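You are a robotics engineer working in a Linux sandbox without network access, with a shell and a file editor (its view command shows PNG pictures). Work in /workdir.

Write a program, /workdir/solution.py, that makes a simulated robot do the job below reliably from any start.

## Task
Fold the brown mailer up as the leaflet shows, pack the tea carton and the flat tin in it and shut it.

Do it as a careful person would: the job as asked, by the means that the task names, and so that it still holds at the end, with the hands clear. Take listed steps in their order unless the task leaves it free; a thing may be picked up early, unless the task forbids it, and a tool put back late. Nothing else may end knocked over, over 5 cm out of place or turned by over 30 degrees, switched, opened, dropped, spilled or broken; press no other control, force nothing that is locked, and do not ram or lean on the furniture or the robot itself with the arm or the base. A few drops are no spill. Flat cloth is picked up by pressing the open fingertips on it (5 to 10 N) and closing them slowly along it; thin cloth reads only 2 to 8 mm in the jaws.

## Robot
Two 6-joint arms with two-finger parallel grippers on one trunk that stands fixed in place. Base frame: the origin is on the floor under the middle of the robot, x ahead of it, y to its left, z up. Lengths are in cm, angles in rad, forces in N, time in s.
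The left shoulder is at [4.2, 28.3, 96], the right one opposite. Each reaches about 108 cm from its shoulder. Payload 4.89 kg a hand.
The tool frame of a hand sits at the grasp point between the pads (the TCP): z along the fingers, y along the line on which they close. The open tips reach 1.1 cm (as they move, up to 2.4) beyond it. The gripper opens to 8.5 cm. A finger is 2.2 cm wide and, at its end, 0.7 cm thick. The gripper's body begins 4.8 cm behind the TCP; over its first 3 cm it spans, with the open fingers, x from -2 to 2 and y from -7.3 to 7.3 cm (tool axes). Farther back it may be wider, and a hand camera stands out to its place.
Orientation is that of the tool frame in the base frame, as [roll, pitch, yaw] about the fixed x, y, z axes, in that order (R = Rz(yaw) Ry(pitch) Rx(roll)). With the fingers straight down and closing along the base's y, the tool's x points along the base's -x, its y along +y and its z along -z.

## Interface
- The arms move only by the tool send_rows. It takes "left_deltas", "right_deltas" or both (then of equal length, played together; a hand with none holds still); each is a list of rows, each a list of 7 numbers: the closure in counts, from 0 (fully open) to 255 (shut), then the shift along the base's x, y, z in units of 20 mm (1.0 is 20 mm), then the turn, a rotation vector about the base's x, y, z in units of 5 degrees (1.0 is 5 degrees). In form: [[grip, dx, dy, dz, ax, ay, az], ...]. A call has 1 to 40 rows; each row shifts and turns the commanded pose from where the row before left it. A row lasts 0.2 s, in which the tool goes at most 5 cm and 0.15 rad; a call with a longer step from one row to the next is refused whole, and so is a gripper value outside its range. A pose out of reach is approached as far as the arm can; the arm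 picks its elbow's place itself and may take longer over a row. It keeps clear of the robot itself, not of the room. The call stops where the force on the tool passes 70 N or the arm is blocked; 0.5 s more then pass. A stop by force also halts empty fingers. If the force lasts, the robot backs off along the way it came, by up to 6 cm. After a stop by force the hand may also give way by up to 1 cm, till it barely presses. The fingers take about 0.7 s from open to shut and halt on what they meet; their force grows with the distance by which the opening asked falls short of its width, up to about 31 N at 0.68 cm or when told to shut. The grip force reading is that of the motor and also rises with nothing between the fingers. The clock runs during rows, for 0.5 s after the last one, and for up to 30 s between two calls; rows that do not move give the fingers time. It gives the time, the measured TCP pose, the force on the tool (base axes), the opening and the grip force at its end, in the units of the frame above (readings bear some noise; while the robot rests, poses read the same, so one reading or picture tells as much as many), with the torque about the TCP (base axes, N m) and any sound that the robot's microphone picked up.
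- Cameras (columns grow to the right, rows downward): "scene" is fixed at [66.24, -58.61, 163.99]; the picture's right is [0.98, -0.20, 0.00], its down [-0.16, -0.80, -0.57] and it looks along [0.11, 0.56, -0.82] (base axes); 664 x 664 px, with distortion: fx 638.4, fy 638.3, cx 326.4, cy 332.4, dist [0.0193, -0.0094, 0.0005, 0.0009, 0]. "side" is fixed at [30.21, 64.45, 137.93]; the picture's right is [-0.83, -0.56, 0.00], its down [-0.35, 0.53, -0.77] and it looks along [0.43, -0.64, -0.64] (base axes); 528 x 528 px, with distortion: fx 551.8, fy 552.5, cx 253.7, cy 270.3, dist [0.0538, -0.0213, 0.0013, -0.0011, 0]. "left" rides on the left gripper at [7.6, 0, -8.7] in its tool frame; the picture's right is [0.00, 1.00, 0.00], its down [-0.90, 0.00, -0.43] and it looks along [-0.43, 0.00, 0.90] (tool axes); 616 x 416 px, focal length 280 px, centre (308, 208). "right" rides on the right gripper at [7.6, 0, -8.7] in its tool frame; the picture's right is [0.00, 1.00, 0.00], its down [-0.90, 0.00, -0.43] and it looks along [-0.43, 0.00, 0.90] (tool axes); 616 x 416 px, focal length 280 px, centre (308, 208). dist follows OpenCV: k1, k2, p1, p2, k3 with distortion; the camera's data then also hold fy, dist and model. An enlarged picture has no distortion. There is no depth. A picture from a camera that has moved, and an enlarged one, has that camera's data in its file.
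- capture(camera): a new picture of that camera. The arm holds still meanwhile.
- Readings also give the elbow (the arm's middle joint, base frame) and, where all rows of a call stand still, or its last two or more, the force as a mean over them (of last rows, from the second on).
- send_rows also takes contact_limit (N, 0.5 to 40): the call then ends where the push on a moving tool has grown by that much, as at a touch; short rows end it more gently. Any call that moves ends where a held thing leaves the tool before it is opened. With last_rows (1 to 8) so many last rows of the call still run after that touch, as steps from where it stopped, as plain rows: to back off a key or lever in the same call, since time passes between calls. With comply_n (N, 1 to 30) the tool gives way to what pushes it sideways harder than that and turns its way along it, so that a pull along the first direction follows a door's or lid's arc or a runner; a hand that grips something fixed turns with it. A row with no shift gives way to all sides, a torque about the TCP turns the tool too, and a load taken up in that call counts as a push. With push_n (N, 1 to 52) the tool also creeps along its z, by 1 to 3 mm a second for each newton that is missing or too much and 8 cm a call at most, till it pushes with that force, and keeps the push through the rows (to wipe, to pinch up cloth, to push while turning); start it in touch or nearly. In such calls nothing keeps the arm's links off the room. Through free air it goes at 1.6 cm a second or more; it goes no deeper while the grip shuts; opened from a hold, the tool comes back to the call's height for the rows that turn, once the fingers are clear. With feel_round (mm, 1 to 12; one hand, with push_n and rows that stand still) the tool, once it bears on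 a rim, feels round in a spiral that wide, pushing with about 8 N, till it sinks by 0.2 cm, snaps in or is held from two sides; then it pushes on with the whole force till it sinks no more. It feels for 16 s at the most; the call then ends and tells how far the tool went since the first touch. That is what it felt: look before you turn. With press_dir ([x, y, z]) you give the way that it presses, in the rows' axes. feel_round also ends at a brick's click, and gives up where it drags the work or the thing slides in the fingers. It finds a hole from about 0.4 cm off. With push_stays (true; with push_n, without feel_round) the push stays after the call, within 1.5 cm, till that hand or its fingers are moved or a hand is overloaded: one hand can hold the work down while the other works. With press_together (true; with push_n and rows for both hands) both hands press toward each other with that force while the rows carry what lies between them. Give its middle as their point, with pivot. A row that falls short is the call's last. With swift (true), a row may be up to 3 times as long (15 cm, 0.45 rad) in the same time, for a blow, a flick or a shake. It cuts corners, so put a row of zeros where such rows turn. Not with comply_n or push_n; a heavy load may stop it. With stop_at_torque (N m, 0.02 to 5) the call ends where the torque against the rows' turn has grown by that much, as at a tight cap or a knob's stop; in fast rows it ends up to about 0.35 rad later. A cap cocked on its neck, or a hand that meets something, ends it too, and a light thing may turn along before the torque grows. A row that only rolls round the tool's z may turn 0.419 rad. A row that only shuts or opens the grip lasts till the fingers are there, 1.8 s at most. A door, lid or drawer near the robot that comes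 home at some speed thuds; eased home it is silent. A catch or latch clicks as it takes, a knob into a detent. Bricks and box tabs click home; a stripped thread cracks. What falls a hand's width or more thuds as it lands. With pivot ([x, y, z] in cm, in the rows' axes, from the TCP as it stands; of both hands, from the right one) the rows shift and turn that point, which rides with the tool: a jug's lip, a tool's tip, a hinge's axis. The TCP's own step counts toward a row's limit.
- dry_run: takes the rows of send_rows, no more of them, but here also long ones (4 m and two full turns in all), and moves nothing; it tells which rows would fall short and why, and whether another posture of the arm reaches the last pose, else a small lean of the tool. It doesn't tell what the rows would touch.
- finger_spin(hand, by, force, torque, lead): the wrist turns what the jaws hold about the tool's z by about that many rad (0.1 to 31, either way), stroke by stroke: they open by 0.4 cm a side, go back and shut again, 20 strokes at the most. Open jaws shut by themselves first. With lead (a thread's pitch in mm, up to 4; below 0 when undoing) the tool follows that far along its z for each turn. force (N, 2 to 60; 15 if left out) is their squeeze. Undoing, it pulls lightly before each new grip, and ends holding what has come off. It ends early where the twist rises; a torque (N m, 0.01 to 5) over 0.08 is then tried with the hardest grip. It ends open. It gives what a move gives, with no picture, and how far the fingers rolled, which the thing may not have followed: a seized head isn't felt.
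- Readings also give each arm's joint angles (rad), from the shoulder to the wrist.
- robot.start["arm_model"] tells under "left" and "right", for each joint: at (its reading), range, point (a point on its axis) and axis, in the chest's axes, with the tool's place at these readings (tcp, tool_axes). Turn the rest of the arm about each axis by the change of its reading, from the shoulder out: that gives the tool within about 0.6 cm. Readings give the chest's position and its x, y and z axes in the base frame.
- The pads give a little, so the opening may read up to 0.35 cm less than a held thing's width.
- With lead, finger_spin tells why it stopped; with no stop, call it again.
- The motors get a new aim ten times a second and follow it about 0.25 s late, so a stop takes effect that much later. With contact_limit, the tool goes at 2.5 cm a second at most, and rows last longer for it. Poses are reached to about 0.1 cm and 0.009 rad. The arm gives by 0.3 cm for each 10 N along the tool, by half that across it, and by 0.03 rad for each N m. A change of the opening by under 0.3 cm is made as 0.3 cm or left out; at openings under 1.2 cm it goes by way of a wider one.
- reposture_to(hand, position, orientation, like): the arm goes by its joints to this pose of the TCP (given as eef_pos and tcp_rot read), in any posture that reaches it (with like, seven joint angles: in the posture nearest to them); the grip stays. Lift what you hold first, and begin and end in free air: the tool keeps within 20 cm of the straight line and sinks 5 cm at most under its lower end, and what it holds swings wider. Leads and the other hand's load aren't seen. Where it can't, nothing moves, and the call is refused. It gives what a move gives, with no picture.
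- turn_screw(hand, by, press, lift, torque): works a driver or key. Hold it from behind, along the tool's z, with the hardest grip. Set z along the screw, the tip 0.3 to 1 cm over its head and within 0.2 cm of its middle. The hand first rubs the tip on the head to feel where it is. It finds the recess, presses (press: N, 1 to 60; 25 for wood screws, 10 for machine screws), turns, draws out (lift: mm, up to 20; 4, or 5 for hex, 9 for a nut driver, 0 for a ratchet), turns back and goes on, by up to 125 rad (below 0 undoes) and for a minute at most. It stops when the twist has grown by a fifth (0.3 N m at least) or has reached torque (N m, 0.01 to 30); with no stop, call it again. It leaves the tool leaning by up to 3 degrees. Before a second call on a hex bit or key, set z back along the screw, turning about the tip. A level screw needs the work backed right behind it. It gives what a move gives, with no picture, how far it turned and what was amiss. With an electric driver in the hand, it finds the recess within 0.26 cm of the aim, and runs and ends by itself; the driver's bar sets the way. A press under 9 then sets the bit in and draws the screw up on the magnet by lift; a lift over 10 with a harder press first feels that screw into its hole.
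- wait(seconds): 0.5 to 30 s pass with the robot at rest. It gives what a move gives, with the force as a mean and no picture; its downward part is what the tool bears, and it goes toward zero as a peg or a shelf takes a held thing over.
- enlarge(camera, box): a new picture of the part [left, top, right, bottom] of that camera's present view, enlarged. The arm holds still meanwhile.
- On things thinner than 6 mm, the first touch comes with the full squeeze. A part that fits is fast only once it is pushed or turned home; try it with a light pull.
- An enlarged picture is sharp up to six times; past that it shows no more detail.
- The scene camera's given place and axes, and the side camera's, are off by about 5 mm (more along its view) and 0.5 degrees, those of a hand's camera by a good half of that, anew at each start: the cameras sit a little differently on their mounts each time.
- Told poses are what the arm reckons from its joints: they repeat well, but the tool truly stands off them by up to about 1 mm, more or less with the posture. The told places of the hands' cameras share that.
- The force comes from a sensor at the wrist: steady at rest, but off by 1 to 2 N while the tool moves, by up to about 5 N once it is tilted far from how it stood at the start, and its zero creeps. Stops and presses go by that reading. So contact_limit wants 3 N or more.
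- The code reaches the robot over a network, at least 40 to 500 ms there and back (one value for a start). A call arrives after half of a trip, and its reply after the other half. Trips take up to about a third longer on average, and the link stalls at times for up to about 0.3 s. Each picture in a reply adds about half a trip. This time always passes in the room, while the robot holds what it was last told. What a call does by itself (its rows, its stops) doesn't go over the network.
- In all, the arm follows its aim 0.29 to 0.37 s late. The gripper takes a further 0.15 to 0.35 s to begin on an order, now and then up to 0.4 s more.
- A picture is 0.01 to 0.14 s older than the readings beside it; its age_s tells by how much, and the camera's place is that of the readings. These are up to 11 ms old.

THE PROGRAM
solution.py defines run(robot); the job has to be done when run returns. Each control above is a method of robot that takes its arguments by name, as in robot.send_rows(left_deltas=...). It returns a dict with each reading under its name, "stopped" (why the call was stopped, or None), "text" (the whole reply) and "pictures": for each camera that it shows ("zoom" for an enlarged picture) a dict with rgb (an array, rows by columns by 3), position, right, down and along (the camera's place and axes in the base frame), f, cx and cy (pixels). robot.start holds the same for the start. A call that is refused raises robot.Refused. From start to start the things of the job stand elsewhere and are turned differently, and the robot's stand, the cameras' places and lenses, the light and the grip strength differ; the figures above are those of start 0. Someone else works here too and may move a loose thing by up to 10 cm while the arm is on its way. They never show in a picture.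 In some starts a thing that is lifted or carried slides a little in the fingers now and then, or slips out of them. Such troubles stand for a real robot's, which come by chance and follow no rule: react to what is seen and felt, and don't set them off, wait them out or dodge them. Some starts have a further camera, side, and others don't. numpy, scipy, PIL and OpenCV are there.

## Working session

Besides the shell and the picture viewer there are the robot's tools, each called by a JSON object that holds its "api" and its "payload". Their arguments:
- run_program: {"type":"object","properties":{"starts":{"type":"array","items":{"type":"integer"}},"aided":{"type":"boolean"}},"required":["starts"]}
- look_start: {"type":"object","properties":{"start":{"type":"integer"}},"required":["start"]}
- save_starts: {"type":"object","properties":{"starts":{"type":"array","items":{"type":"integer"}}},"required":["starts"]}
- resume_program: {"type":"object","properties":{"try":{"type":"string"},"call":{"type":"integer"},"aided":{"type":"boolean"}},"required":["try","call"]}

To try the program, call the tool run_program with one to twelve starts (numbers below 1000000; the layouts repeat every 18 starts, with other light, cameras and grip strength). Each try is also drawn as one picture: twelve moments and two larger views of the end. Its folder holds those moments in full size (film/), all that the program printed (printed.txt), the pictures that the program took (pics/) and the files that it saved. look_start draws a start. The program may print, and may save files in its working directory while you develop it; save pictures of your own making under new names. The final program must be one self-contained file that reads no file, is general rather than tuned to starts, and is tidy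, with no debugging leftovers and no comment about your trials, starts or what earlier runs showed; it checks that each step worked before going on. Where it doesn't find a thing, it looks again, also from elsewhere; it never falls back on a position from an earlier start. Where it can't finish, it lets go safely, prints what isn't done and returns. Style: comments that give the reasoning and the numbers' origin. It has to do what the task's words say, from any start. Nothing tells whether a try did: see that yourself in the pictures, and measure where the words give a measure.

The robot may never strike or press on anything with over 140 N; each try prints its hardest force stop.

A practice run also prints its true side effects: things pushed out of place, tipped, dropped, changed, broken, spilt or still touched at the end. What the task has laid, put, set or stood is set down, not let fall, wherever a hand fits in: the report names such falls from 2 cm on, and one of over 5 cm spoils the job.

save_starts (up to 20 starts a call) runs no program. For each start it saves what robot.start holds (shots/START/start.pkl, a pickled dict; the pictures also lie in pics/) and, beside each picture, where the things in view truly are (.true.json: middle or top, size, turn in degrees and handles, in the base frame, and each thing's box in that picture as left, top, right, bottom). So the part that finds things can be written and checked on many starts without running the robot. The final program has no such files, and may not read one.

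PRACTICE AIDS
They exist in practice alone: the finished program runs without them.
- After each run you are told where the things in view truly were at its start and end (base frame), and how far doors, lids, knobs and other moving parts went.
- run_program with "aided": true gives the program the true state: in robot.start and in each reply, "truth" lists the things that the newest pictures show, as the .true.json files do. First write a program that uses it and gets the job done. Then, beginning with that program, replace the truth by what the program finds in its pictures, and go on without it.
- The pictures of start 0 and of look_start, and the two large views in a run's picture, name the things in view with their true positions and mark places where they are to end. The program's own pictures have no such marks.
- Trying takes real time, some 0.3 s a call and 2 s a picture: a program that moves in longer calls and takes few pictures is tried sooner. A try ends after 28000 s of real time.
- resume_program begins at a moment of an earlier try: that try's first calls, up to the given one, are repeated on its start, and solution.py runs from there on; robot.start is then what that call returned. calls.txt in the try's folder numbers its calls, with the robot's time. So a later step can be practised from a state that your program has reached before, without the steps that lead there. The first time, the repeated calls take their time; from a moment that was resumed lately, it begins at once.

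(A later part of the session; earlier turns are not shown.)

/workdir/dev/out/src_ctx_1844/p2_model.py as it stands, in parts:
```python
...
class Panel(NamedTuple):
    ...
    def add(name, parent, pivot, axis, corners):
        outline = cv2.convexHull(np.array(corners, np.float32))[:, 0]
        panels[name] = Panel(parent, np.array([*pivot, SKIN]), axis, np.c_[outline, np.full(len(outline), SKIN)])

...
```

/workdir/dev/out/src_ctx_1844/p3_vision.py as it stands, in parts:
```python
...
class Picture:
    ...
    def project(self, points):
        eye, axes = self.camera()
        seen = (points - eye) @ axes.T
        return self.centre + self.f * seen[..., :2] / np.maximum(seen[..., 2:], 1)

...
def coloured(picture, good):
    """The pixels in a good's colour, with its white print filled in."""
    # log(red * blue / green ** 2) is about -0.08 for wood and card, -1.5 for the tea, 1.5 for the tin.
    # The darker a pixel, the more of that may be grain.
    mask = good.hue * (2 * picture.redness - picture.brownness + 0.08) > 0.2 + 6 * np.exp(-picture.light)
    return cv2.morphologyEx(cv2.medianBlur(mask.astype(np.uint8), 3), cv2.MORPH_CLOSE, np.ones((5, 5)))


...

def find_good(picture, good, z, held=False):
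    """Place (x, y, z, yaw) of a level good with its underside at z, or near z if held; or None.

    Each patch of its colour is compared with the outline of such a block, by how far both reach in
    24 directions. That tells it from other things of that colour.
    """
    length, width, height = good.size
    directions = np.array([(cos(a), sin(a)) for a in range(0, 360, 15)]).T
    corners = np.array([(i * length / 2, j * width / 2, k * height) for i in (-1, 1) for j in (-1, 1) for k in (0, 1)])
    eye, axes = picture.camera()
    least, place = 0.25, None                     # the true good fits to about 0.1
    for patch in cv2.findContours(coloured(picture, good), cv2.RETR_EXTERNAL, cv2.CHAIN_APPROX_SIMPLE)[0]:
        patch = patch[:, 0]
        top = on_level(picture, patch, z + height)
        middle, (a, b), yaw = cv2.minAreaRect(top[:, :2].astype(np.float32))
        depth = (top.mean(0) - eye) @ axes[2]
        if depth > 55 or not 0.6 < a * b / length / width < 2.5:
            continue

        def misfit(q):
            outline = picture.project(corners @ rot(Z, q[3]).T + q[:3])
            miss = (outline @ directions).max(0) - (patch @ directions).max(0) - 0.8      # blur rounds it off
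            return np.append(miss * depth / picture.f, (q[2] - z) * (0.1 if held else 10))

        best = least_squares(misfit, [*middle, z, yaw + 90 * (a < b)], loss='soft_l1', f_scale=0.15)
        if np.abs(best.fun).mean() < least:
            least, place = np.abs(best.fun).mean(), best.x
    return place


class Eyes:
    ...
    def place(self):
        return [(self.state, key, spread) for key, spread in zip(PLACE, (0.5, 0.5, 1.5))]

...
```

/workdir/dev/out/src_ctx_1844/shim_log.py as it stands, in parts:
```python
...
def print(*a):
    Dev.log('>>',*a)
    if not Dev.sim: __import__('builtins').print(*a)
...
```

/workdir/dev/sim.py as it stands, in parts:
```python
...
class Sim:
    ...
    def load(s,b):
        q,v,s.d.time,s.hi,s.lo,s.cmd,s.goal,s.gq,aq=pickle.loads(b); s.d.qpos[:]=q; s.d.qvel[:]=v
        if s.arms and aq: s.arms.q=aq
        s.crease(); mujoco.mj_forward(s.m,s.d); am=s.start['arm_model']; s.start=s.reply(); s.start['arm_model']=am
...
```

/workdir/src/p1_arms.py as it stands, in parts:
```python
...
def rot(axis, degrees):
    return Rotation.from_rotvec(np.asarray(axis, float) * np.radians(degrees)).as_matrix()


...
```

```bash
cd /workdir; python - <<'E'
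p='src/p3_vision.py'; s=open(p).read()
def rep(a,b):
    global s
    assert s.count(a)==1,a
    s=s.replace(a,b)
rep('''def find_good(picture, good, z, held=False):''','''def block(good, place, margin=0):
    """The corners of a level good whose underside's middle and turn are (x, y, z, yaw)."""
    corners = np.array(list(product((-0.5, 0.5), (-0.5, 0.5), (0, 1)))) * np.add(good.size, (2 * margin, 2 * margin, 0))
    return corners @ rot(Z, place[3]).T + place[:3]


def is_at(picture, good, place):
    """Whether a good's colour shows at a place and does not stick out of it. Glare may hide a part."""
    mask = coloured(picture, good)
    hulls = (cv2.convexHull(picture.project(block(good, place, margin)).round().astype(np.int32)) for margin in (0, 0.8))
    inside, near = (cv2.fillConvexPoly(np.zeros_like(mask), hull, 1) > 0 for hull in hulls)
    patches = cv2.connectedComponents(mask)[1]
    own = np.isin(patches, patches[inside & (mask > 0)])
    return np.sum(own & inside) > 0.1 * inside.sum() + 30 * np.sum(own & ~near)


def find_good(picture, good, z, held=False):''')
rep('''    corners = np.array([(i * length / 2, j * width / 2, k * height) for i in (-1, 1) for j in (-1, 1) for k in (0, 1)])
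''','')
rep("picture.project(corners @ rot(Z, q[3]).T + q[:3])","picture.project(block(good, q))")
open(p,'w').write(s)
E
cd dev; cat > g8.py <<'E'
import pickle,glob,sys,cv2,numpy as np
G={}
for f in ['p1_arms','p2_model','p3_vision']: exec(open(f'../src/{f}.py').read(),G)
tot={}
for f in sorted(glob.glob('../runs/02[3-9]*/look*.pkl')):
    d=pickle.load(open(f,'rb'))
    if d['where'][-1]!='fetch': continue
    g=G['TEA'] if 'lay_tea' in d['where'] else G['TIN']; p=G['Picture'](d['picture'],d['mounts'][d['hand']]); q=d['goods'][g.name]; low=d['pose'][0][2]<79
    if not G['is_at'](p,g,q): print('MISS',f[8:],low,q.round(1),d['truth'][g.name]['centre'])
    for r in(0.4,.8,1.2,1.6,2.5,5,10):
        for a in range(0,360,90):
            s=q+[r*G['cos'](a+q[3]),r*G['sin'](a+q[3]),0,0]; tot.setdefault((low,r,a%180),[]).append(G['is_at'](p,g,s))
for low in(False,True):
    for a in(0,90): print('low' if low else 'high',a,len(tot[low,.4,a])//2,{k[1]:round(float(np.mean(v)),2) for k,v in tot.items() if k[0]==low and k[2]==a})
E
python g8.py
```

```text
high 0 33 {0.4: 1.0, 0.8: 1.0, 1.2: 0.36, 1.6: 0.02, 2.5: 0.08, 5: 0.08, 10: 0.0}
high 90 33 {0.4: 1.0, 0.8: 0.95, 1.2: 0.0, 1.6: 0.0, 2.5: 0.0, 5: 0.0, 10: 0.0}
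low 0 27 {0.4: 1.0, 0.8: 1.0, 1.2: 0.48, 1.6: 0.26, 2.5: 0.0, 5: 0.0, 10: 0.0}
low 90 27 {0.4: 1.0, 0.8: 1.0, 1.2: 0.02, 1.6: 0.0, 2.5: 0.0, 5: 0.0, 10: 0.0}
```

```bash
cd /workdir; wc -l src/*.py; cat dev/build.sh; cat src/p4_job.py
```

```text
   36 src/exp1.py
    6 src/hack.py
  197 src/p1_arms.py
   73 src/p2_model.py
  352 src/p3_vision.py
  805 src/p4_job.py
   54 src/shim_log.py
   29 src/shim_run.py
   22 src/shim_truth.py
 1574 total
#!/bin/bash
cd /workdir/src
if [ "$1" = final ]; then
python - <<'PY'
import re
s='\n\n'.join(open(f).read().rstrip('\n')+'\n' for f in ('p1_arms.py','p2_model.py','p3_vision.py','p4_job.py'))
s=s.replace("    def mark(self, tag):\n        pass\n\n","")
s=re.sub(r"(?m)^ *self\.mark\(.*\)\n","",s)
s=s.replace("        self.share = fit(pictures, state, unknowns(), (4, 3))\n        if self.share > FOUND:","        if fit(pictures, state, unknowns(), (4, 3)) > FOUND:")
assert 'self.share' not in s and 'self.mark' not in s
open('/workdir/solution.py','w').write(s)
PY
else
cat p1_arms.py p2_model.py p3_vision.py p4_job.py shim_log.py shim_run.py $2 > /workdir/solution.py
fi
python -c "import ast;ast.parse(open('/workdir/solution.py').read())"
# -------------------------------------------------------------------------------------------- job

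def swing(inward, angle):
    """Unit vectors along a panel, crease to edge, and out of its inner face.

    inward points from the edge to the crease while the panel lies flat.
    """
    return -inward * cos(angle) + Z * sin(angle), inward * sin(angle) + Z * cos(angle)


def lid_frame(lid, flap):
    """The flap's crease, direction and outer normal; the lid's angle counts from upright."""
    crease = np.array([HALF_DEPTH, 0, RIM]) + LID * (Z * cos(lid) - U * sin(lid))
    return crease, Z * cos(lid + flap) - U * sin(lid + flap), U * cos(lid + flap) + Z * sin(lid + flap)


# Ways of holding the mailer still. Each gives the holding hand's way in and its way out. A pin
# aims 1.2 below the card's top face, which the arm's give turns into about 25 N.

def pin(point, R, approach, leave):
    down = touching((*point, 0), R, -Z)
    return ([down.moved(d) for d in (*approach, 6 * Z, 1.2 * Z, -0.9 * Z)],
            [down.moved(d) for d in leave])


def pin_back_wall():
    """Leant away, so that the floor can swing up past upright beside it."""
    R = tool(-90, back=26, out=-32)
    return pin((9.6, 1), R, [(0, -8, 16), (0, -2, 9)], [-3 * R[:, 2], -3 * R[:, 2] + (0, -6, 10)])


def pin_outer_wall():
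    """Across the tray, on the working side's outer wall, just inside the crease to be made."""
    return pin((-1.5, 12.8), tool(-90, back=-12, out=-10), [(-3, -25, 14), (-3, 0, 12)], [2 * Z, (-2, 0, 10)])


def pin_floor():
    return pin((-0.8, -3.6), tool(-50, out=-12), [(-1.5, 0, 11)], [2 * Z, 9 * Z, (-1, -6, 14), (-3, -16, 16)])


def pin_side():
    """Open fingers on the flat side wall: two points, so that the blank cannot turn."""
    down = tip_at((0, -17.5, 0), tool(-90, out=-20), OPEN, PAD_HALF_WIDTH)
    return [down.moved(z * Z) for z in (16, 6, 3, 1.2, -0.9)], [down.moved(z * Z) for z in (2, 16)]


def pinch_front_wall():
    grip = tip_at((-HALF_DEPTH, -5.5, 4.3), tool(-90, out=-20), 3)
    way = [grip.moved(-d * grip.R[:, 2]) for d in (13, 6, 3, 0)]
    return way + [grip.opened(0)], [grip, grip, way[0]]


def brace_back_wall():
    """A fingertip behind the tray, the hand leant aside and out of the lid's way."""
    brace = touching((HALF_DEPTH + SKIN, 0.6, 4.8), rot(Z, 46) @ tool(-90, out=-48), -U)
    way = [brace.moved(d) for d in ((0, -20, 8), (3, -12, 4), (3, 0, 1), (0.8, 0, 0), (0, 0, 0))]
    return way, way[2::-1]


# Eye and camera roll for looks at the mailer. The first two are always used, the others at need.
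VIEWS = (((-10, 25, 33), 65), ((-18, 15, 35), 35), ((0, 28, 34), 90), ((-14, 22, 44), 60))
BUMP = 10                 # force that ends a move which should meet nothing
ANY = -180                # least angle of a fold that is only measured


class Job:
    def __init__(self, robot):
        self.arms = Arms(robot)
        self.eyes = Eyes(robot)
        self.state = self.eyes.state
        self.side = 1                             # of the working hand
        self.holds = {}                           # hand: (way of holding, its last pose, way out)
        self.way_back = None                      # to where the good in hand was picked up

    # ---- moving in the mailer's frame

    @property
    def worker(self):
        return HAND[self.side]

    @property
    def holder(self):
        return HAND[-self.side]

    def near(self, part):
        """The name of a panel on the working side."""
        return f'{self.worker} {part}'

    def frame(self, side):
        """Origin and axes of the mailer's frame, mirrored for the right hand."""
        s = self.state
        return np.array([s['x'], s['y'], s['z']]), rot(Z, s['yaw']) * [1, side, 1]

    def world(self, pose, side=None):
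        side = side or self.side
        origin, axes = self.frame(side)
        return Pose(origin + axes @ pose.p, axes @ pose.R * [1, side, 1], pose.w)

    def local(self, point):
        origin, axes = self.frame(self.side)
        return (point - origin) @ axes

    def move(self, work=None, hold=None, **options):
        paths = {hand: [self.world(p) for p in ([path] if isinstance(path, Pose) else path)]
                 for hand, path in ((self.worker, work), (self.holder, hold)) if path is not None}
        return self.arms.follow(paths, **options)

    def move_freely(self, work=None, hold=None, speed=0.5):
        """A slow move, for where the hand passes close to things."""
        if not self.move(work, hold, speed=speed, contact_limit=BUMP):
            raise Trouble('something is in the way')

    def force(self):
        return self.arms.force(self.worker) @ self.frame(self.side)[1]

    def tip(self):
        pose = self.arms.measured(self.worker)
        return self.local(pose.p + pose.R[:, 2] * tip_reach(pose.w))

    def check_pinch(self):
        if self.arms.measured(self.worker).w < 0.12:              # card reads 0.3, empty jaws 0
            raise Trouble('there is no card in the jaws')

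    def park(self, *hands):
        """Beside the mailer, but not so near the shoulder that the arm is in its own way."""
        paths = {}
        for s, hand in HAND.items():
            if hand in hands:
                place = np.array([np.clip(self.state['x'] + 4, 48, 60), 31 * s, self.state['z'] + 23])
                paths[hand] = [Pose(place, tool(90 * s, out=5 * s), OPEN)]
        self.arms.follow(paths, speed=4.5)

    def hold(self, way):
        """The holding hand takes hold, unless it has it already; then the working hand lets go."""
        way_in, way_out = way()
        last = self.world(way_in[-1])
        had, there, _ = self.holds.get(self.holder, (None, last, None))
        anew = had is not way or np.linalg.norm(there.p - last.p) > 1.2
        if anew:
            self.release(self.holder)
            self.move(hold=way_in[:-3], speed=4)
            self.move_freely(hold=way_in[-3:-1])
            self.holds[self.holder] = way, last, [self.world(p) for p in way_out]
            self.move(hold=way_in[-1], speed=0.7, rest=2)
        self.release(self.worker)
        return anew

    def release(self, *hands):
        for hand in hands:
            if hand in self.holds:
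                self.arms.follow({hand: self.holds.pop(hand)[2]}, speed=4)

    def let_go(self):
        """Puts back a good in hand; then both hands open a little and back away as they point."""
        with suppress(Trouble):
            if self.way_back and self.has_good():
                here = self.arms.aim[self.worker]
                self.arms.follow({self.worker: [here.moved(Z * max(0, 13 - self.tip()[2]))]})
                self.move(self.way_back[:-1])
                self.move(self.way_back[-1], speed=0.3, contact_limit=4)
        self.way_back = None
        for hand in (self.worker, self.holder):
            with suppress(OutOfReach):
                if hand not in self.holds:
                    aim = self.arms.aim[hand].opened(min(OPEN, self.arms.aim[hand].w + 1.5))
                    self.arms.follow({hand: [aim, aim, aim.moved(-12 * aim.R[:, 2])]}, speed=2)
                self.release(hand)
            with suppress(OutOfReach):
                self.park(hand)

    # ---- looking and checking

    def pictures_from(self, eye, target, camera, sides):
        """The hands on these sides each take a picture, from the same place on their own side."""
        with suppress(OutOfReach):                # a picture from short of there will do
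            self.arms.follow({HAND[s]: [self.world(looking(eye, target, camera), s)] for s in sides}, speed=4.5)
        return [self.eyes.take(HAND[s]) for s in sides]

    def look(self, expected=None):
        """Finds the mailer anew, and measures the folds that are expected at the given angles."""
        pictures = []
        for eye, camera in VIEWS:
            pictures += self.pictures_from(eye, (0, 4, 3), camera, [self.side])
            if len(pictures) > 1 and self.eyes.track(pictures, expected or {}):
                return pictures
        raise Trouble('the mailer is not to be seen as it should be')

    def achieve(self, step, folds):
        """Does a step until a look shows that it has worked.

        folds gives, for each fold that the step makes, its usual angle and the least that will do.
        """
        for _ in range(3):
            try:
                step()
            except Trouble as trouble:
                print(f'{step.__name__}: {trouble}')
                self.let_go()
            self.look({name: usual for name, (usual, _) in folds.items()})
            wanting = [name for name, (_, least) in folds.items() if self.state[name] < least]
            if not wanting:
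                return
            print(f'{step.__name__}: the {wanting[0]} is at {self.state[wanting[0]]:.0f} degrees')
        raise Trouble(f'the {wanting[0]} does not stay folded')

    def mark(self, tag):
        pass

    def survey(self):
        """Finds the flat blank, the table's height, how the hand cameras sit, and the goods."""
        for x in (52, 38, 66):                    # the middle of the arms' reach first
            self.state.update(x=x, y=0, yaw=0, z=75)              # a usual height for a table
            if self.eyes.find_blank(self.pictures_from((0, 30, 48), (0, 15, 0), 90, HAND)):
                break
        else:
            raise Trouble('there is no flat mailer to be seen')
        probe = tip_at((0, 4, 0), tool(60))
        self.move([probe.moved(0, 8, 18), probe.moved(3 * Z)], speed=4.5)
        if self.move(probe.moved(-2.5 * Z), speed=0.2, contact_limit=4):
            raise Trouble('the mailer is not where it is seen')
        self.mark('touch')
        self.state['z'] += self.tip()[2] - 2 * SKIN
        self.move(probe.moved(0, 8, 18), speed=4.5)
        pictures = []
        for view in (((4, 27, 36), (5, 6, 0), 115), ((-7, 19, 37), (6, 12, 0), 0), ((0, 30, 48), (0, 15, 0), 90)):
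            pictures += self.pictures_from(*view, HAND)
            if len(pictures) > 2 and self.eyes.calibrate(pictures):
                break
        else:
            raise Trouble('the flat mailer is not to be seen as it should be')
        for good in (TEA, TIN):
            self.locate(good)

    def locate(self, good):
        """Looks for a good where it was last seen, then all along the table beside the mailer."""
        x, y = self.state['x'], self.state['y']
        spots = [(x + 2, s * d) for d in (32, 20, 44) for s in (-good.hue, good.hue)]
        if good in self.eyes.goods:
            spots.insert(0, self.eyes.goods[good][:2])
        for spot in spots:
            self.side = 1 if spot[1] > y else -1
            target = self.local(np.array([*spot, self.state['z']]))
            picture, = self.pictures_from(target + (0, 3, 37), target, 80, [self.side])
            if good in self.eyes.find_goods(picture):
                self.side = 1 if self.eyes.goods[good][1] > y else -1
                return
        raise Trouble(f'the {good.name} is not to be seen')

    # ---- front and back walls

    def pry(self, crease, inward, length, finger, top):
        """Lifts a flat panel by friction on its cut edge, and leaves it creased part way up.

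        No finger gets under card that lies flat. Pushed toward its crease with 8 N, the edge
        follows the pad instead. finger(point, angle) is the pose that puts the pad at a point.
        """
        def pose(angle, radius, z):
            return finger(np.asarray(crease) + swing(inward, angle)[0] * radius + Z * z, angle)

        self.move([pose(0, length + 0.8, 9), pose(0, length + 0.8, 3.2)], speed=4)
        self.move_freely(pose(0, length + 0.8, 0.6))
        zero = self.force()
        # The pad has to reach down to the table without bearing on it; the arm gives 1 cm per 30 N.
        self.move(pose(0, length + 0.8, -0.2), speed=0.5, rest=2)
        z = -0.2 + max(0, (self.force() - zero)[2] - 0.5) / 30
        radius = length - 0.36
        self.move([pose(0, length + 0.8, z), pose(0, radius, z)], speed=0.6)
        for _ in range(4):
            push = (zero - self.force()) @ inward
            if push > 6.5:
                break
            radius -= min(0.4, (8 - push) * 0.05)
            self.move(pose(0, radius, z), speed=0.5)
        self.mark(f'pry z={z:.2f} k={length - radius:.2f}')
        self.move([pose(a, radius, z) for a in steps(0, 14, 4)], speed=0.6)
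        self.move([pose(a, radius, z) for a in steps(14, top, 5)], speed=1.2)
        self.arms.wait(2)
        self.mark('top')
        kept = 0.55 * (top - 14.5)                # a crease is elastic up to 14.5 degrees
        self.move([pose(a, radius, z) for a in steps(top, kept, 5)] + [pose(kept, length + 1.5, z)], speed=1.5)
        self.mark('set')

    def way_to_workplace(self):
        """Places (x, y, yaw) on the way to one that is square to the robot and clear of the goods."""
        grid = np.array([(i, j) for i in (-0.5, 0, 0.5) for j in (-0.5, 0, 0.5)])
        spots = np.vstack([grid * good.size[:2] @ rot(Z, yaw)[:2, :2].T + (x, y)
                           for good, (x, y, _, yaw) in self.eyes.goods.items()])

        def gap(place):                           # to the strip of floor and side walls that lies flat
            d = np.abs((spots - place[:2]) @ rot(Z, place[2])[:2, :2]) - (5.6, 22.3)
            return np.min(np.linalg.norm(np.maximum(d, 0), axis=1) + np.minimum(d.max(1), 0))

        start = np.array([self.state[k] for k in PLACE])
        c, s = cos(start[2]), abs(sin(start[2]))
        # There is table at least as far forward as the blank lay, and the leaflet stands behind.
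        front = start[0] - max(11.8 * c + 11.3 * s, 5 * c + 22 * s)
        places = [np.array([x, y, 0]) for x in np.arange(start[0] + 8.5, front + 9.5, -1) for y in range(-10, 11)]
        # The arms work best at x = 52; below 42 the elbows near their limit at the front ears.
        end = max(places, key=lambda q: ramp(gap(q), [-5, 2, 5], [-15, 0, 2]) - 0.1 * abs(q[1])
< truncated lines 327-540 >
...(inner - inner0) / 2, inner, ramp(outer, [4, 20], [5.0, 4.4]))
            return tip_at(point, tool(out=ramp(outer, [5, 30], [28, 40])), w, 0, -w / 2 - PAD_THICKNESS)

        def astride(outer, inner, radius):
            height = ramp(inner, [52, 62, 100, 130, 160], [5.9, 5.4, 4.7, 3.6, 1.45])
            along, normal = swing(-V, outer)
            span = (crease + along * height - normal * SKIN
                    - spot(outer, ramp(inner, [52, 85, 112, 132], [10, 48, 78, 97]), inner, radius))
            return backing(outer, height, np.degrees(np.arctan2(-span[2], span[1])), np.linalg.norm(span))

        def squeeze(w, z):
            return tip_at((-0.5, HALF_WIDTH + 0.11, z), tool(), w, 0, w / 2)

        self.hold(pin_floor)
        if outer0 < 25:
            R = tool(out=28)
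            under = tip_at(spot(outer0, top0, inner0, INNER_WALL) + R[:, 2] * 1.7, R, 0, 0, -1.35)
            self.move([under.moved(0, 5, 12), under.moved(0, 2, 7), under.moved(0, 1.5, 0), under])
            self.mark('under')
            self.move([lift(a) for a in steps(outer0, 75, 6)], speed=1.2)
        else:                                     # it stands part way up from a try before
            way = [backing(a, 5.2, 48, 7) for a in steps(min(outer0, 80) - 22, 78, 8)]
            self.move([way[0].moved(0, 6, 10), way[0].moved(0, 3, 3)])
            self.move(way, speed=1.2)
        self.move([astride(a, 62, 4.2) for a in (83, 87, 91)], speed=0.6)
        # Of two creases side by side the one that gave first would take the whole fold. Wiping
        # outward from them gives the outer one, which has to wrap the ears, the longer lever.
        self.move([astride(91, 52, r) for r in steps(4.2, 1.2, 0.5)]
                  + [astride(91, a, ramp(a, [52, 85, 112, 132, 160], [1.2, 1.4, 1.8, 2.5, 5])) for a in steps(52, 160, 4)],
                  speed=0.5)
        self.mark('160')
        # With a slack hold the tray centres itself between the jaws. They rise a little as they
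        # shut, since a downward pull would jam the tabs on the floor short of their slots.
        self.move(hold=pin_floor()[0][-1].moved(Z))
        widths = steps(astride(91, 160, 5).w, 1.3, 0.4)
        for w, z in zip(widths, np.linspace(1.6, 1.9, len(widths) + 1)[1:]):
            self.move(squeeze(w, z), rest=1)
        self.move(squeeze(1, 1.9).opened(0), rest=3)
        self.mark('shut')
        self.move([squeeze(1, z).opened(0) for z in (1.3, 1.3, 1.3, 1.6)], speed=0.3)
        self.move(squeeze(1, 1.6).opened(3), rest=3)
        self.move([squeeze(1, 10).opened(3), tip_at((0, 8.65, 9.5), tool())], rest=2)
        self.mark('free')
        # A press on the wall's top clicks the tabs home, and at some 20 N flattens the top.
        self.move(tip_at((0, 8.65, 6.9), tool()), speed=1)
        self.move(tip_at((0, 8.65, 5.6), tool()), speed=0.15, rest=2)
        self.mark('seat')
        self.move([tip_at((0, 8.65, 10), tool()), tip_at((-3, 14, 18), tool())])
        self.release(self.holder)

    def lock_sides(self):
        for _ in HAND:
            self.side *= -1
            self.achieve(self.crease_side, {self.near('wall top'): (28, 15), self.near('inner wall'): (1, ANY)})
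            self.arms.heard = ''
            for _ in range(2):                    # it can stand with its tabs short of their slots
                if 'click' not in self.arms.heard:
                    self.achieve(self.roll_side, {self.near(part): (90, 90) for part in SIDE_PARTS})

    # ---- packing

    def has_good(self):
        """The tea is held with 5 to 8 N and the tin with about 20; empty jaws at rest read 0."""
        return self.arms.reading[self.worker + '_finger_force'] > 2 and self.arms.measured(self.worker).w > 4

    def carry(self, path, **options):
        self.move(path, **options)
        if not self.has_good():
            raise Trouble('the jaws are empty')

    def fetch(self, good, offset, lean, camera):
        """Picks a good up across its width and brings it beside the tray, the camera at an angle.

        It is held offset from its middle toward the camera, with the wrist leant that way.
        """
        _, width, height = good.size
        wide, shut = width + 2.4, width - 0.35    # the pads give 0.35, so this is a light hold
        away = U * max(0, 49 - self.eyes.goods[good][0])          # the hand turns there, off the shoulder

        def heading():                            # a camera angle that lies along the good
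            return self.side * (self.state['yaw'] - self.eyes.goods[good][3]) % 180

        def pose(angle, z, w):
            middle, R = self.local(self.eyes.goods[good][:3]), tool(angle)
            return tip_at(middle + R[:, 0] * offset + Z * (height - 1.3 + z), R @ rot(V, -lean), width).opened(w)

        def way_in(angle):                        # in steps, or the wrist would turn the short way round
            return ([pose(a, 14, wide).moved(away) for a in steps(80, angle, 60)]
                    + [pose(angle, z, wide) for z in (10, 7, 0)])

        # Either end will do. The wrist turns 10 degrees short of a full turn; the closing jaws make up for that.
        ends = sorted(heading() + np.arange(-360, 181, 180), key=lambda a: abs(a - 50))[:3]
        for skew, end in product((0, 7, -7), ends):
            if self.arms.can_follow({self.worker: [self.world(p) for p in way_in(end + skew)]}):
                break
        else:
            raise Trouble(f'the {good.name} is out of reach')
        self.move(way_in(end + skew)[:-1], speed=4.5)
        if good not in self.eyes.find_goods(self.eyes.take(self.worker)):
            raise Trouble(f'the {good.name} has been moved')
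        angle = end + skew + (heading() - end + 90) % 180 - 90
        self.move([pose(angle, 7, wide), pose(angle, 3, wide)])
        touched = not self.move(pose(angle, 0, wide), speed=0.3, contact_limit=5)
        there = find_good(self.eyes.take(self.worker), good, self.state['z'], held=True)
        self.mark(f'down {there is not None and np.round(there - self.eyes.goods[good], 1)}')
        if touched or there is None or np.linalg.norm((there - self.eyes.goods[good])[:2]) > 1.2:
            raise Trouble(f'the {good.name} has been moved')
        self.move(pose(angle, 0, width + 0.4), rest=1)
        self.carry(pose(angle, 0, shut), rest=3)
        self.mark('grip')
        # It is carried low, so that it has not far to fall if it slips.
        way = [pose(angle, z, shut) for z in (0, 3)]
        way += [pose(a, 3.5, shut).moved(away) for a in (angle, *steps(angle, camera, 60))]
        beside = tip_at((-3, 23, 4.3), tool(camera), width).opened(shut)
        self.way_back = [beside.moved(9 * Z), beside] + way[::-1]
        self.move(way[1], speed=1.5)
        self.carry(way[2:] + [beside])
        self.mark('high')

    def lay_tea(self):
        """Lays the tea along the tray, where the flap and wings pass it.

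        The finger links meet the walls before the tips are as low as the tea. So it is held near one
        end and aslant, and let go when the other end is on the floor.
        """
        width = TEA.size[1]

        def pose(u, z, w=width - 0.35):
            return tip_at((u, 3.6, z), tool(90, back=-3), width).opened(w)

        self.hold(pinch_front_wall)
        self.fetch(TEA, 3.2, 17, 90)
        self.carry([pose(-3, 12).moved(15 * V), pose(-1.5, 11.5)])
        self.mark('over')
        self.move_freely([pose(-1, 7), pose(0, 5)])
        self.move(pose(0.15, 3.5), speed=0.5)
        self.mark('low')
        self.move(pose(0.15, 3.5, width + 0.3), rest=3)
        self.move([pose(u, z, width + 0.3) for u, z in ((0, 5), (-1, 7), (-2, 11))], speed=1.5)
        self.mark('out')
        self.move(pose(-5, 18, width + 0.3).moved(5 * V))

    def lay_tin(self):
        """Sets the tin on the tea, with the jaws along the tray, where they have room."""
        width, u = TIN.size[1], 0.4               # off the middle, to leave room for the flap

        def pose(z, w=width - 0.35):
            return tip_at((u, -0.3, z), tool(back=-4), width).opened(w)

        self.fetch(TIN, 0, 4, 0)
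        self.carry([pose(10).moved(-3, 18, 0), pose(10).moved(-3, 6, 0), pose(10).moved(-U)])
        self.mark('over')
        seen = find_good(self.eyes.take(self.worker), TIN, self.state['z'] + 9.3, held=True)
        if seen is not None:                      # it may have slid in the fingers
            u -= np.clip(self.local(seen[:3])[0] - self.tip()[0], -2, 0.8)
        self.mark(f'u={u:.2f}')
        self.move_freely([pose(8), pose(4.6)])
        self.move(pose(2.4), speed=0.2, contact_limit=4)
        self.mark('low')
        self.arms.follow({self.worker: [self.arms.aim[self.worker].opened(width + 1.2)]}, rest=2)
        self.move([pose(8, width + 1.2), pose(13, width + 1.2).moved(-2 * U), pose(18, width + 1.2).moved(-5, 8, 0)])
        self.mark('out')

    def pack(self, good, lay):
        for _ in range(5):
            self.park(self.worker)
            self.release(self.holder)
            self.locate(good)
            try:
                lay()
            except Trouble as trouble:
                print(f'{lay.__name__}: {trouble}')
                self.let_go()
            self.way_back = None
            if self.eyes.is_packed(self.look(), good):
                return
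        raise Trouble(f'the {good.name} does not get into the mailer')

    # ---- shutting

    def fold_wing(self):
        """Turns a wing in and squeezes it against the lid, which alone would just give way."""
        crease = np.array([HALF_DEPTH, WING_CREASE, RIM + 5.6])
        R = tool(90, out=48)

        def pose(angle, slack=0):
            along, normal = V * cos(angle) - U * sin(angle), -U * cos(angle) - V * sin(angle)
            pad = PAD_THICKNESS * (angle < 90)    # up to square it is the pad's back that pushes
            point = (crease + along * (3.6 + pad) - normal * SKIN
                     + U * (pad - ramp(angle, [0, 20, 60, 90], [0, 0.8, 0.5, 0])))
            behind = HALF_DEPTH + SKIN + slack + ramp(angle, [0, 40, 95, 115], [0, 1.2, 1.2, 0])
            w = max(0, behind - point[0])
            return tip_at(point, R, w, -PAD_HALF_WIDTH, -np.sign(R[0, 1]) * w / 2)

        self.hold(pinch_front_wall)
        self.move([pose(0).moved(d) for d in ((-4, 14, 6), (3, 8, 3), (3, 0, 0))], speed=4)
        self.move([pose(a) for a in steps(0, 88, 11)], speed=1.2)
        self.move([pose(a) for a in steps(88, 130, 11)], speed=1)
        self.move([pose(a) for a in steps(130, 160, 9)], speed=0.6, rest=1)
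        self.mark('wing')
        self.arms.wait(3)
        off = pose(91, 0.6)
        self.move([pose(a, 0.6) for a in steps(160, 91, 12)] + [off.moved(0, 4, 1), off.moved(0, 9, 5)])
        self.mark('set')

    def crease_flap(self):
        """Pinches the flap and creases it part way, keeping the lid under it upright."""
        def pose(lid, flap, w=0, above=0):
            crease, along, _ = lid_frame(lid, flap)
            R = tool(90, back=-lid - flap, out=30)
            return Pose(crease + V * 3 + along * 3 - R[:, 2] * (tip_reach(0.3) + above), R, w)

        lid, flap = self.state['back wall'] - 90 + self.state['lid'], self.state['flap']
        self.hold(pinch_front_wall)
        self.move([pose(lid, flap, 5, 6).moved(10 * V), pose(lid, flap, 5, 6), pose(lid, flap, 5)], speed=4)
        self.move(pose(lid, flap), rest=2)
        self.mark('pinch')
        self.check_pinch()
        self.move([pose(ramp(a, [0, 40], [0, -3]), a) for a in steps(flap, 72, 6)], speed=1)
        self.arms.wait(2)
        self.move([pose(ramp(a, [38, 72], [0, -3]), a) for a in steps(72, 38, 6)], speed=1.5)
        self.move(pose(0, 38, 3), rest=2)
        self.move(pose(0, 38, 3, 6))
        self.mark('set')

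    def tuck_flap(self):
        """Closes the lid with one finger while the other keeps the flap turned in.

        The flap only clears the front wall's rim if it is folded by more than 105 degrees then.
        """
        lid0 = np.clip(self.state['lid'], 0, 70)
        start = min(lid0 + self.state['flap'], 160)

        def astride(front, rear):
            span = rear - front
            R = tool(90, back=-np.degrees(np.arctan2(span[2], span[0])), out=10)
            return tip_at((front + rear) / 2 + Z * PAD_HALF_WIDTH * sin(10), R, np.linalg.norm(span))

        def on_lid(lid, inset):
            crease, along, outer = lid_frame(lid, 0)
            return crease - along * inset + outer * SKIN

        def tuck(total):                          # the flap's angle from upright
            lid = max(lid0, ramp(total, [38, 89, 160, 183], [0, 15, 47, 70]))
            crease, along, outer = lid_frame(lid, total - lid)
            pad = PAD_THICKNESS * (total < 90)
            front = (crease + along * (3.3 + pad) + outer * SKIN + U * pad
                     + (U * sin(lid) - Z * cos(lid)) * ramp(total, [60, 120], [0, 0.3]))
            rear, share = on_lid(lid, ramp(total, [135, 183], [2.8, 3.8])), ramp(total, [105, 140], [0, 1])
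            return astride(front, (1 - share) * (front + U * 5.8) + share * rear)

        def press(lid):
            return astride(on_lid(lid, 3.8) - U * 5.8, on_lid(lid, 3.8))

        self.hold(brace_back_wall)
        self.move([tuck(start).moved(d) for d in ((-2, 4, 5), 4 * Z, Z)])
        self.move([tuck(a) for a in steps(start, 162, 5)], speed=0.8)
        self.mark('162')
        self.move([tuck(a) for a in steps(162, 181, 4)], speed=0.8)
        self.mark('181')
        self.move(press(70), speed=0.8)
        self.move([press(a) for a in steps(70, 88, 4)], speed=0.6)
        self.move([press(a) for a in steps(88, 96, 2)], speed=0.3, rest=3)
        self.mark('96')
        self.move(press(90).moved(8 * Z), speed=2)
        self.release(self.holder)

    def shut(self):
        for self.side in (self.side, -self.side):
            self.achieve(self.fold_wing, {self.near('wing'): (96, 85)})
        self.achieve(self.crease_flap, {'flap': (38, 22)})
        self.achieve(self.tuck_flap, {'lid': (91, 84), 'flap': (89, 55)})
        self.park(*HAND.values())


def run(robot):
    job = Job(robot)
    stages = [('find the things', job.survey),
              ('raise the front and back walls', job.raise_walls),
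              ('turn the ears in', job.turn_ears_in),
              ('roll and lock the side walls', job.lock_sides),
              ('pack the tea carton', lambda: job.pack(TEA, job.lay_tea)),
              ('pack the flat tin', lambda: job.pack(TIN, job.lay_tin)),
              ('shut the lid', job.shut)]
    for done, (_, stage) in enumerate(stages):
        try:
            stage()
        except (Trouble, robot.Refused) as trouble:
            print(f'Giving up: {trouble}. Not done:', ', '.join(name for name, _ in stages[done:]))
            with suppress(Trouble, robot.Refused):
                job.let_go()
            return
    print('The mailer is folded, packed and shut.')
```

```bash
cd /workdir; cat src/p1_arms.py src/p2_model.py
```

```text
"""Folds the brown mailer, packs the tea carton and the flat tin in it, and shuts it.

One hand holds the card down while the other folds. Creased card springs back by about 40 %, so
each fold is taken well past square. After each step a hand camera looks at the mailer and a hinged
model of it is fitted to the picture; that gives its place for the next step and shows whether the
last one worked.

Lengths are in cm, forces in N, angles in degrees. Moves are written in the mailer's frame: the
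origin is on the table under the middle of its floor, u runs from the front wall to the lid, v to
the working hand's side and z up. They are mirrored when the right hand works.
"""
import re
from contextlib import suppress
from itertools import product
from typing import NamedTuple

import cv2
import numpy as np
from scipy.ndimage import gaussian_filter1d, map_coordinates
from scipy.optimize import least_squares
from scipy.spatial.transform import Rotation

U, V, Z = np.eye(3)
HAND = {1: 'left', -1: 'right'}


class Trouble(Exception):
    """A step did not go as planned."""


class OutOfReach(Trouble):
    """A hand has stayed short of its aim."""


def sin(degrees):
    return np.sin(np.radians(degrees))


def cos(degrees):
    return np.cos(np.radians(degrees))


def rot(axis, degrees):
    return Rotation.from_rotvec(np.asarray(axis, float) * np.radians(degrees)).as_matrix()


def unit(vectors):
    return vectors / np.linalg.norm(vectors, axis=-1, keepdims=True)


def ramp(x, xs, ys):
    return float(np.interp(x, xs, ys))


def steps(start, end, step):
    """Evenly spaced values after start, up to end, at most step apart."""
    return np.linspace(start, end, max(1, int(np.ceil(abs(end - start) / step))) + 1)[1:]


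# ------------------------------------------------------------------------------------------ hands

OPEN = 8.5
PAD_HALF_WIDTH = 1.1
PAD_THICKNESS = 0.75
CAMERA = np.array([7.6, 0, -8.7])                 # in the tool frame


class Pose(NamedTuple):
    """Place and axes of a tool frame, and the opening of its jaws."""
    p: np.ndarray
    R: np.ndarray
    w: float

    def moved(self, *shift):
        return self._replace(p=self.p + np.ravel(shift))

    def opened(self, w):
        return self._replace(w=w)


def tip_reach(w):
    """How far the tips stand beyond the TCP. They ride on 5.75 cm links: 1.1 open, 2.4 shut."""
    return np.sqrt(5.75 ** 2 - (w / 2 - 0.55) ** 2) - 3.3


def tool(camera=0, back=0, out=0):
    """Fingers down, the camera swung from -u toward +v, the wrist leant to +u and to +v."""
    return rot(V, back) @ rot(U, -out) @ rot(Z, -camera) @ np.diag([-1.0, 1.0, -1.0])


def tip_at(point, R, w=0, x=0, y=0):
    """The pose that brings the spot (x, y) of the plane of the fingertips to a point."""
    return Pose(np.asarray(point, float) - R @ [x, y, tip_reach(w)], R, w)


def touching(point, R, push):
    """The pose in which the shut fingertips' foremost edge in the push's direction is at a point."""
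    x, y = np.clip((R.T @ push)[:2] / 0.12, -1, 1)
    return tip_at(point, R, 0, PAD_HALF_WIDTH * x, PAD_THICKNESS * y)


def looking(eye, target, camera):
    """The pose with the camera at eye and the target in the part of its picture above the fingers."""
    R = tool(camera)
    ray, wanted = R @ [-sin(10), 0, cos(10)], unit(np.subtract(target, eye))
    R = rot(unit(np.cross(ray, wanted)), np.degrees(np.arccos(ray @ wanted))) @ R
    return Pose(eye - R @ CAMERA, R, 0)


class Arms:
    """Sends both hands along poses in the base frame and keeps the latest readings."""

    def __init__(self, robot):
        self.robot = robot
        self.reading = robot.start
        self.aim = {hand: self.measured(hand) for hand in HAND.values()}
        self.heard = ''

    def note(self, reply):
        self.reading = reply
        self.heard += str(reply.get('heard') or '')

    def measured(self, hand):
        R = Rotation.from_euler('xyz', self.reading[hand + '_tcp_rot']).as_matrix()
        return Pose(np.array(self.reading[hand + '_eef_pos']), R, min(OPEN, self.reading[hand + '_width']))

    def force(self, hand):
        return np.array(self.reading[hand + '_force'])

    def wait(self, seconds):
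        self.note(self.robot.wait(seconds=seconds))

    def rows(self, paths, speed, rest=0, turn_rate=0.14):
        """Cuts paths into rows of at most speed cm and turn_rate rad; also tells each row's waypoint."""
        rows, waypoint, now = {hand + '_deltas': [] for hand in paths}, [], dict(self.aim)
        for i in range(max(map(len, paths.values())) + rest):
            goal = {hand: path[min(i, len(path) - 1)] for hand, path in paths.items()}
            shift = {hand: goal[hand].p - now[hand].p for hand in paths}
            turn = {hand: Rotation.from_matrix(goal[hand].R @ now[hand].R.T).as_rotvec() for hand in paths}
            need = max(max(np.linalg.norm(shift[h]) / speed, np.linalg.norm(turn[h]) / turn_rate) for h in paths)
            n = max(1, int(np.ceil(need - 1e-6)))
            for hand in paths:
                step = [*(shift[hand] / n / 2).tolist(), *(np.degrees(turn[hand]) / n / 5).tolist()]
                for w in np.linspace(now[hand].w, goal[hand].w, n + 1)[1:]:
                    rows[hand + '_deltas'].append([int(round(255 * (1 - min(w, OPEN) / OPEN))), *step])
            waypoint += [i] * n
            now.update(goal)
        return rows, waypoint

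    def can_follow(self, paths):
        return 'fall short' not in self.robot.dry_run(**self.rows(paths, 30, turn_rate=1)[0])['text']

    def follow(self, paths, **options):
        """Follows {hand: [Pose]}. Returns False if contact_limit ended the move.

        A pose out of reach is not refused: the arm stays short of it and counts on from there. So a
        hand that ends up short is sent to its last pose once more.
        """
        for _ in range(2):
            if not self.send(paths, **options):
                return False
            paths = {hand: path[-1:] for hand, path in paths.items() if self.is_short(hand, path[-1])}
            if not paths:
                return True
            for hand, path in paths.items():
                self.aim[hand] = self.measured(hand).opened(path[-1].w)
        raise OutOfReach(f'the {hand} hand does not get there')

    def is_short(self, hand, aim):
        """The arm gives by 0.3 cm for each 10 N at the most."""
        return np.linalg.norm(self.measured(hand).p - aim.p) > 0.7 + 0.04 * np.linalg.norm(self.force(hand))

    def send(self, paths, speed=3.0, rest=0, **options):
        """Sends the paths' rows and some rows of rest, in as many calls as it takes."""
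        for _ in range(8):
            rows, waypoint = self.rows(paths, speed, rest)
            for first in range(0, len(waypoint), 40):
                self.note(self.robot.send_rows(**{key: r[first:first + 40] for key, r in rows.items()}, **options))
                why = self.reading['stopped']
                if why:
                    break
            else:
                self.aim.update({hand: path[-1] for hand, path in paths.items()})
                return True
            # A stop sets the aims of both hands to where they are, so a holding hand goes slack.
            row = re.search(r'row (\d+)', why)
            row = min(len(waypoint), first + (int(row[1]) if row else 1)) - 1
            paths = {hand: paths[hand][min(waypoint[row], len(paths[hand]) - 1):] if hand in paths else [aim]
                     for hand, aim in self.aim.items()}
            for hand, aim in self.aim.items():
                w = OPEN * (1 - rows[hand + '_deltas'][row][0] / 255) if hand + '_deltas' in rows else aim.w
                self.aim[hand] = self.measured(hand).opened(w)
            if 'left the tool' not in why:        # a panel that slides off a pad reads as a loss too
                break
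        if 'contact_limit' in options and 'as was asked' in why:
            return False
        raise Trouble(why)
# ----------------------------------------------------------------------------------------- mailer

# The blank's measures, read off rectified pictures of it. The card is 0.3 thick and folds about
# its middle layer.
SKIN = 0.15
HALF_DEPTH = 5.54         # floor's middle to the creases of the front and back walls
HALF_WIDTH = 9.09         # floor's middle to the creases of the outer side walls
WALL = 6.28               # height of a wall from its crease
WALL_TOP = 0.69           # strip between an outer and an inner side wall
INNER_WALL = 6.0
EAR_CREASE = 8.74
LID = 10.76
WING_CREASE = 7.95
FLAP = 5.6
RIM = WALL + SKIN
SIDE_PARTS = ('outer wall', 'wall top', 'inner wall')
PLACE = ('x', 'y', 'yaw')


class Panel(NamedTuple):
    parent: str           # None for the two panels on the crease that always lies on the table
    pivot: np.ndarray     # a point of its crease in the flat blank
    axis: np.ndarray      # turning about it by a positive angle folds the panel up
    outline: np.ndarray   # convex, anticlockwise, in the flat blank


def blank():
    """The panels by name, parents first."""
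    panels = {}

    def add(name, parent, pivot, axis, corners):
        outline = cv2.convexHull(np.array(corners, np.float32))[:, 0]
        panels[name] = Panel(parent, np.array([*pivot, SKIN]), axis, np.c_[outline, np.full(len(outline), SKIN)])

    def both(half):
        return half + [(u, -v) for u, v in half]

    d, e = HALF_DEPTH, EAR_CREASE
    lid, flap = d + WALL, d + WALL + LID
    add('floor', None, (d, 0), V, both([(-d, HALF_WIDTH), (d, HALF_WIDTH)]))
    add('back wall', None, (d, 0), -V, both([(d, e), (lid, e)]))
    add('front wall', 'floor', (-d, 0), V, both([(-d, e), (-lid, e)]))
    add('lid', 'back wall', (lid, 0), -V, both([(lid, WING_CREASE), (flap, WING_CREASE)]))
    add('flap', 'lid', (flap, 0), -V,
        both([(flap + a, b) for a, b in ((0, 7.45), (3.6, 7.45), (4.6, 7.15), (5.3, 6.45), (FLAP, 5.4))]))
    ear = [(0.3, 0), (6.05, 0), (5.85, 2.6), (4.5, 5.05), (0.65, 5.05), (0.3, 4.7)]
    wing = [(0.3, 0), (0.75, 1.65), (2.1, 3.35), (3.3, 4.35), (4.7, 5.28), (8.15, 5.28), (10.1, 0)]
    for s, side in HAND.items():
        for k, end in ((-1, 'front'), (1, 'back')):
            add(f'{side} {end} ear', f'{end} wall', (0, s * e), s * U, [(k * (d + a), s * (e + b)) for a, b in ear])
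        add(f'{side} wing', 'lid', (0, s * WING_CREASE), s * U, [(lid + a, s * (WING_CREASE + b)) for a, b in wing])
        parent, v = 'floor', HALF_WIDTH
        for part, length, near, far in (('outer wall', WALL, 5.65, 5.65), ('wall top', WALL_TOP, 5.2, 5.2),
                                        ('inner wall', INNER_WALL, 5.2, 5.0)):
            corners = [(k * a, s * b) for k in (1, -1) for a, b in ((near, v), (far, v + length))]
            add(f'{side} {part}', parent, (0, s * v), s * U, corners)
            parent, v = f'{side} {part}', v + length
        for k, end in ((-1, 'front'), (1, 'back')):
            add(f'{side} {end} tab', parent, (0, s * v), s * U, [(k * a, s * (v + b)) for a in (1.9, 3.8) for b in (0, 0.28)])
    return panels


PANELS = blank()


class Good(NamedTuple):
    name: str
    size: tuple           # length, width, height
    hue: int              # -1 for green, 1 for red


TEA = Good('tea carton', (10.0, 5.4, 2.0), -1)
TIN = Good('flat tin', (8.0, 5.0, 1.9), 1)
```

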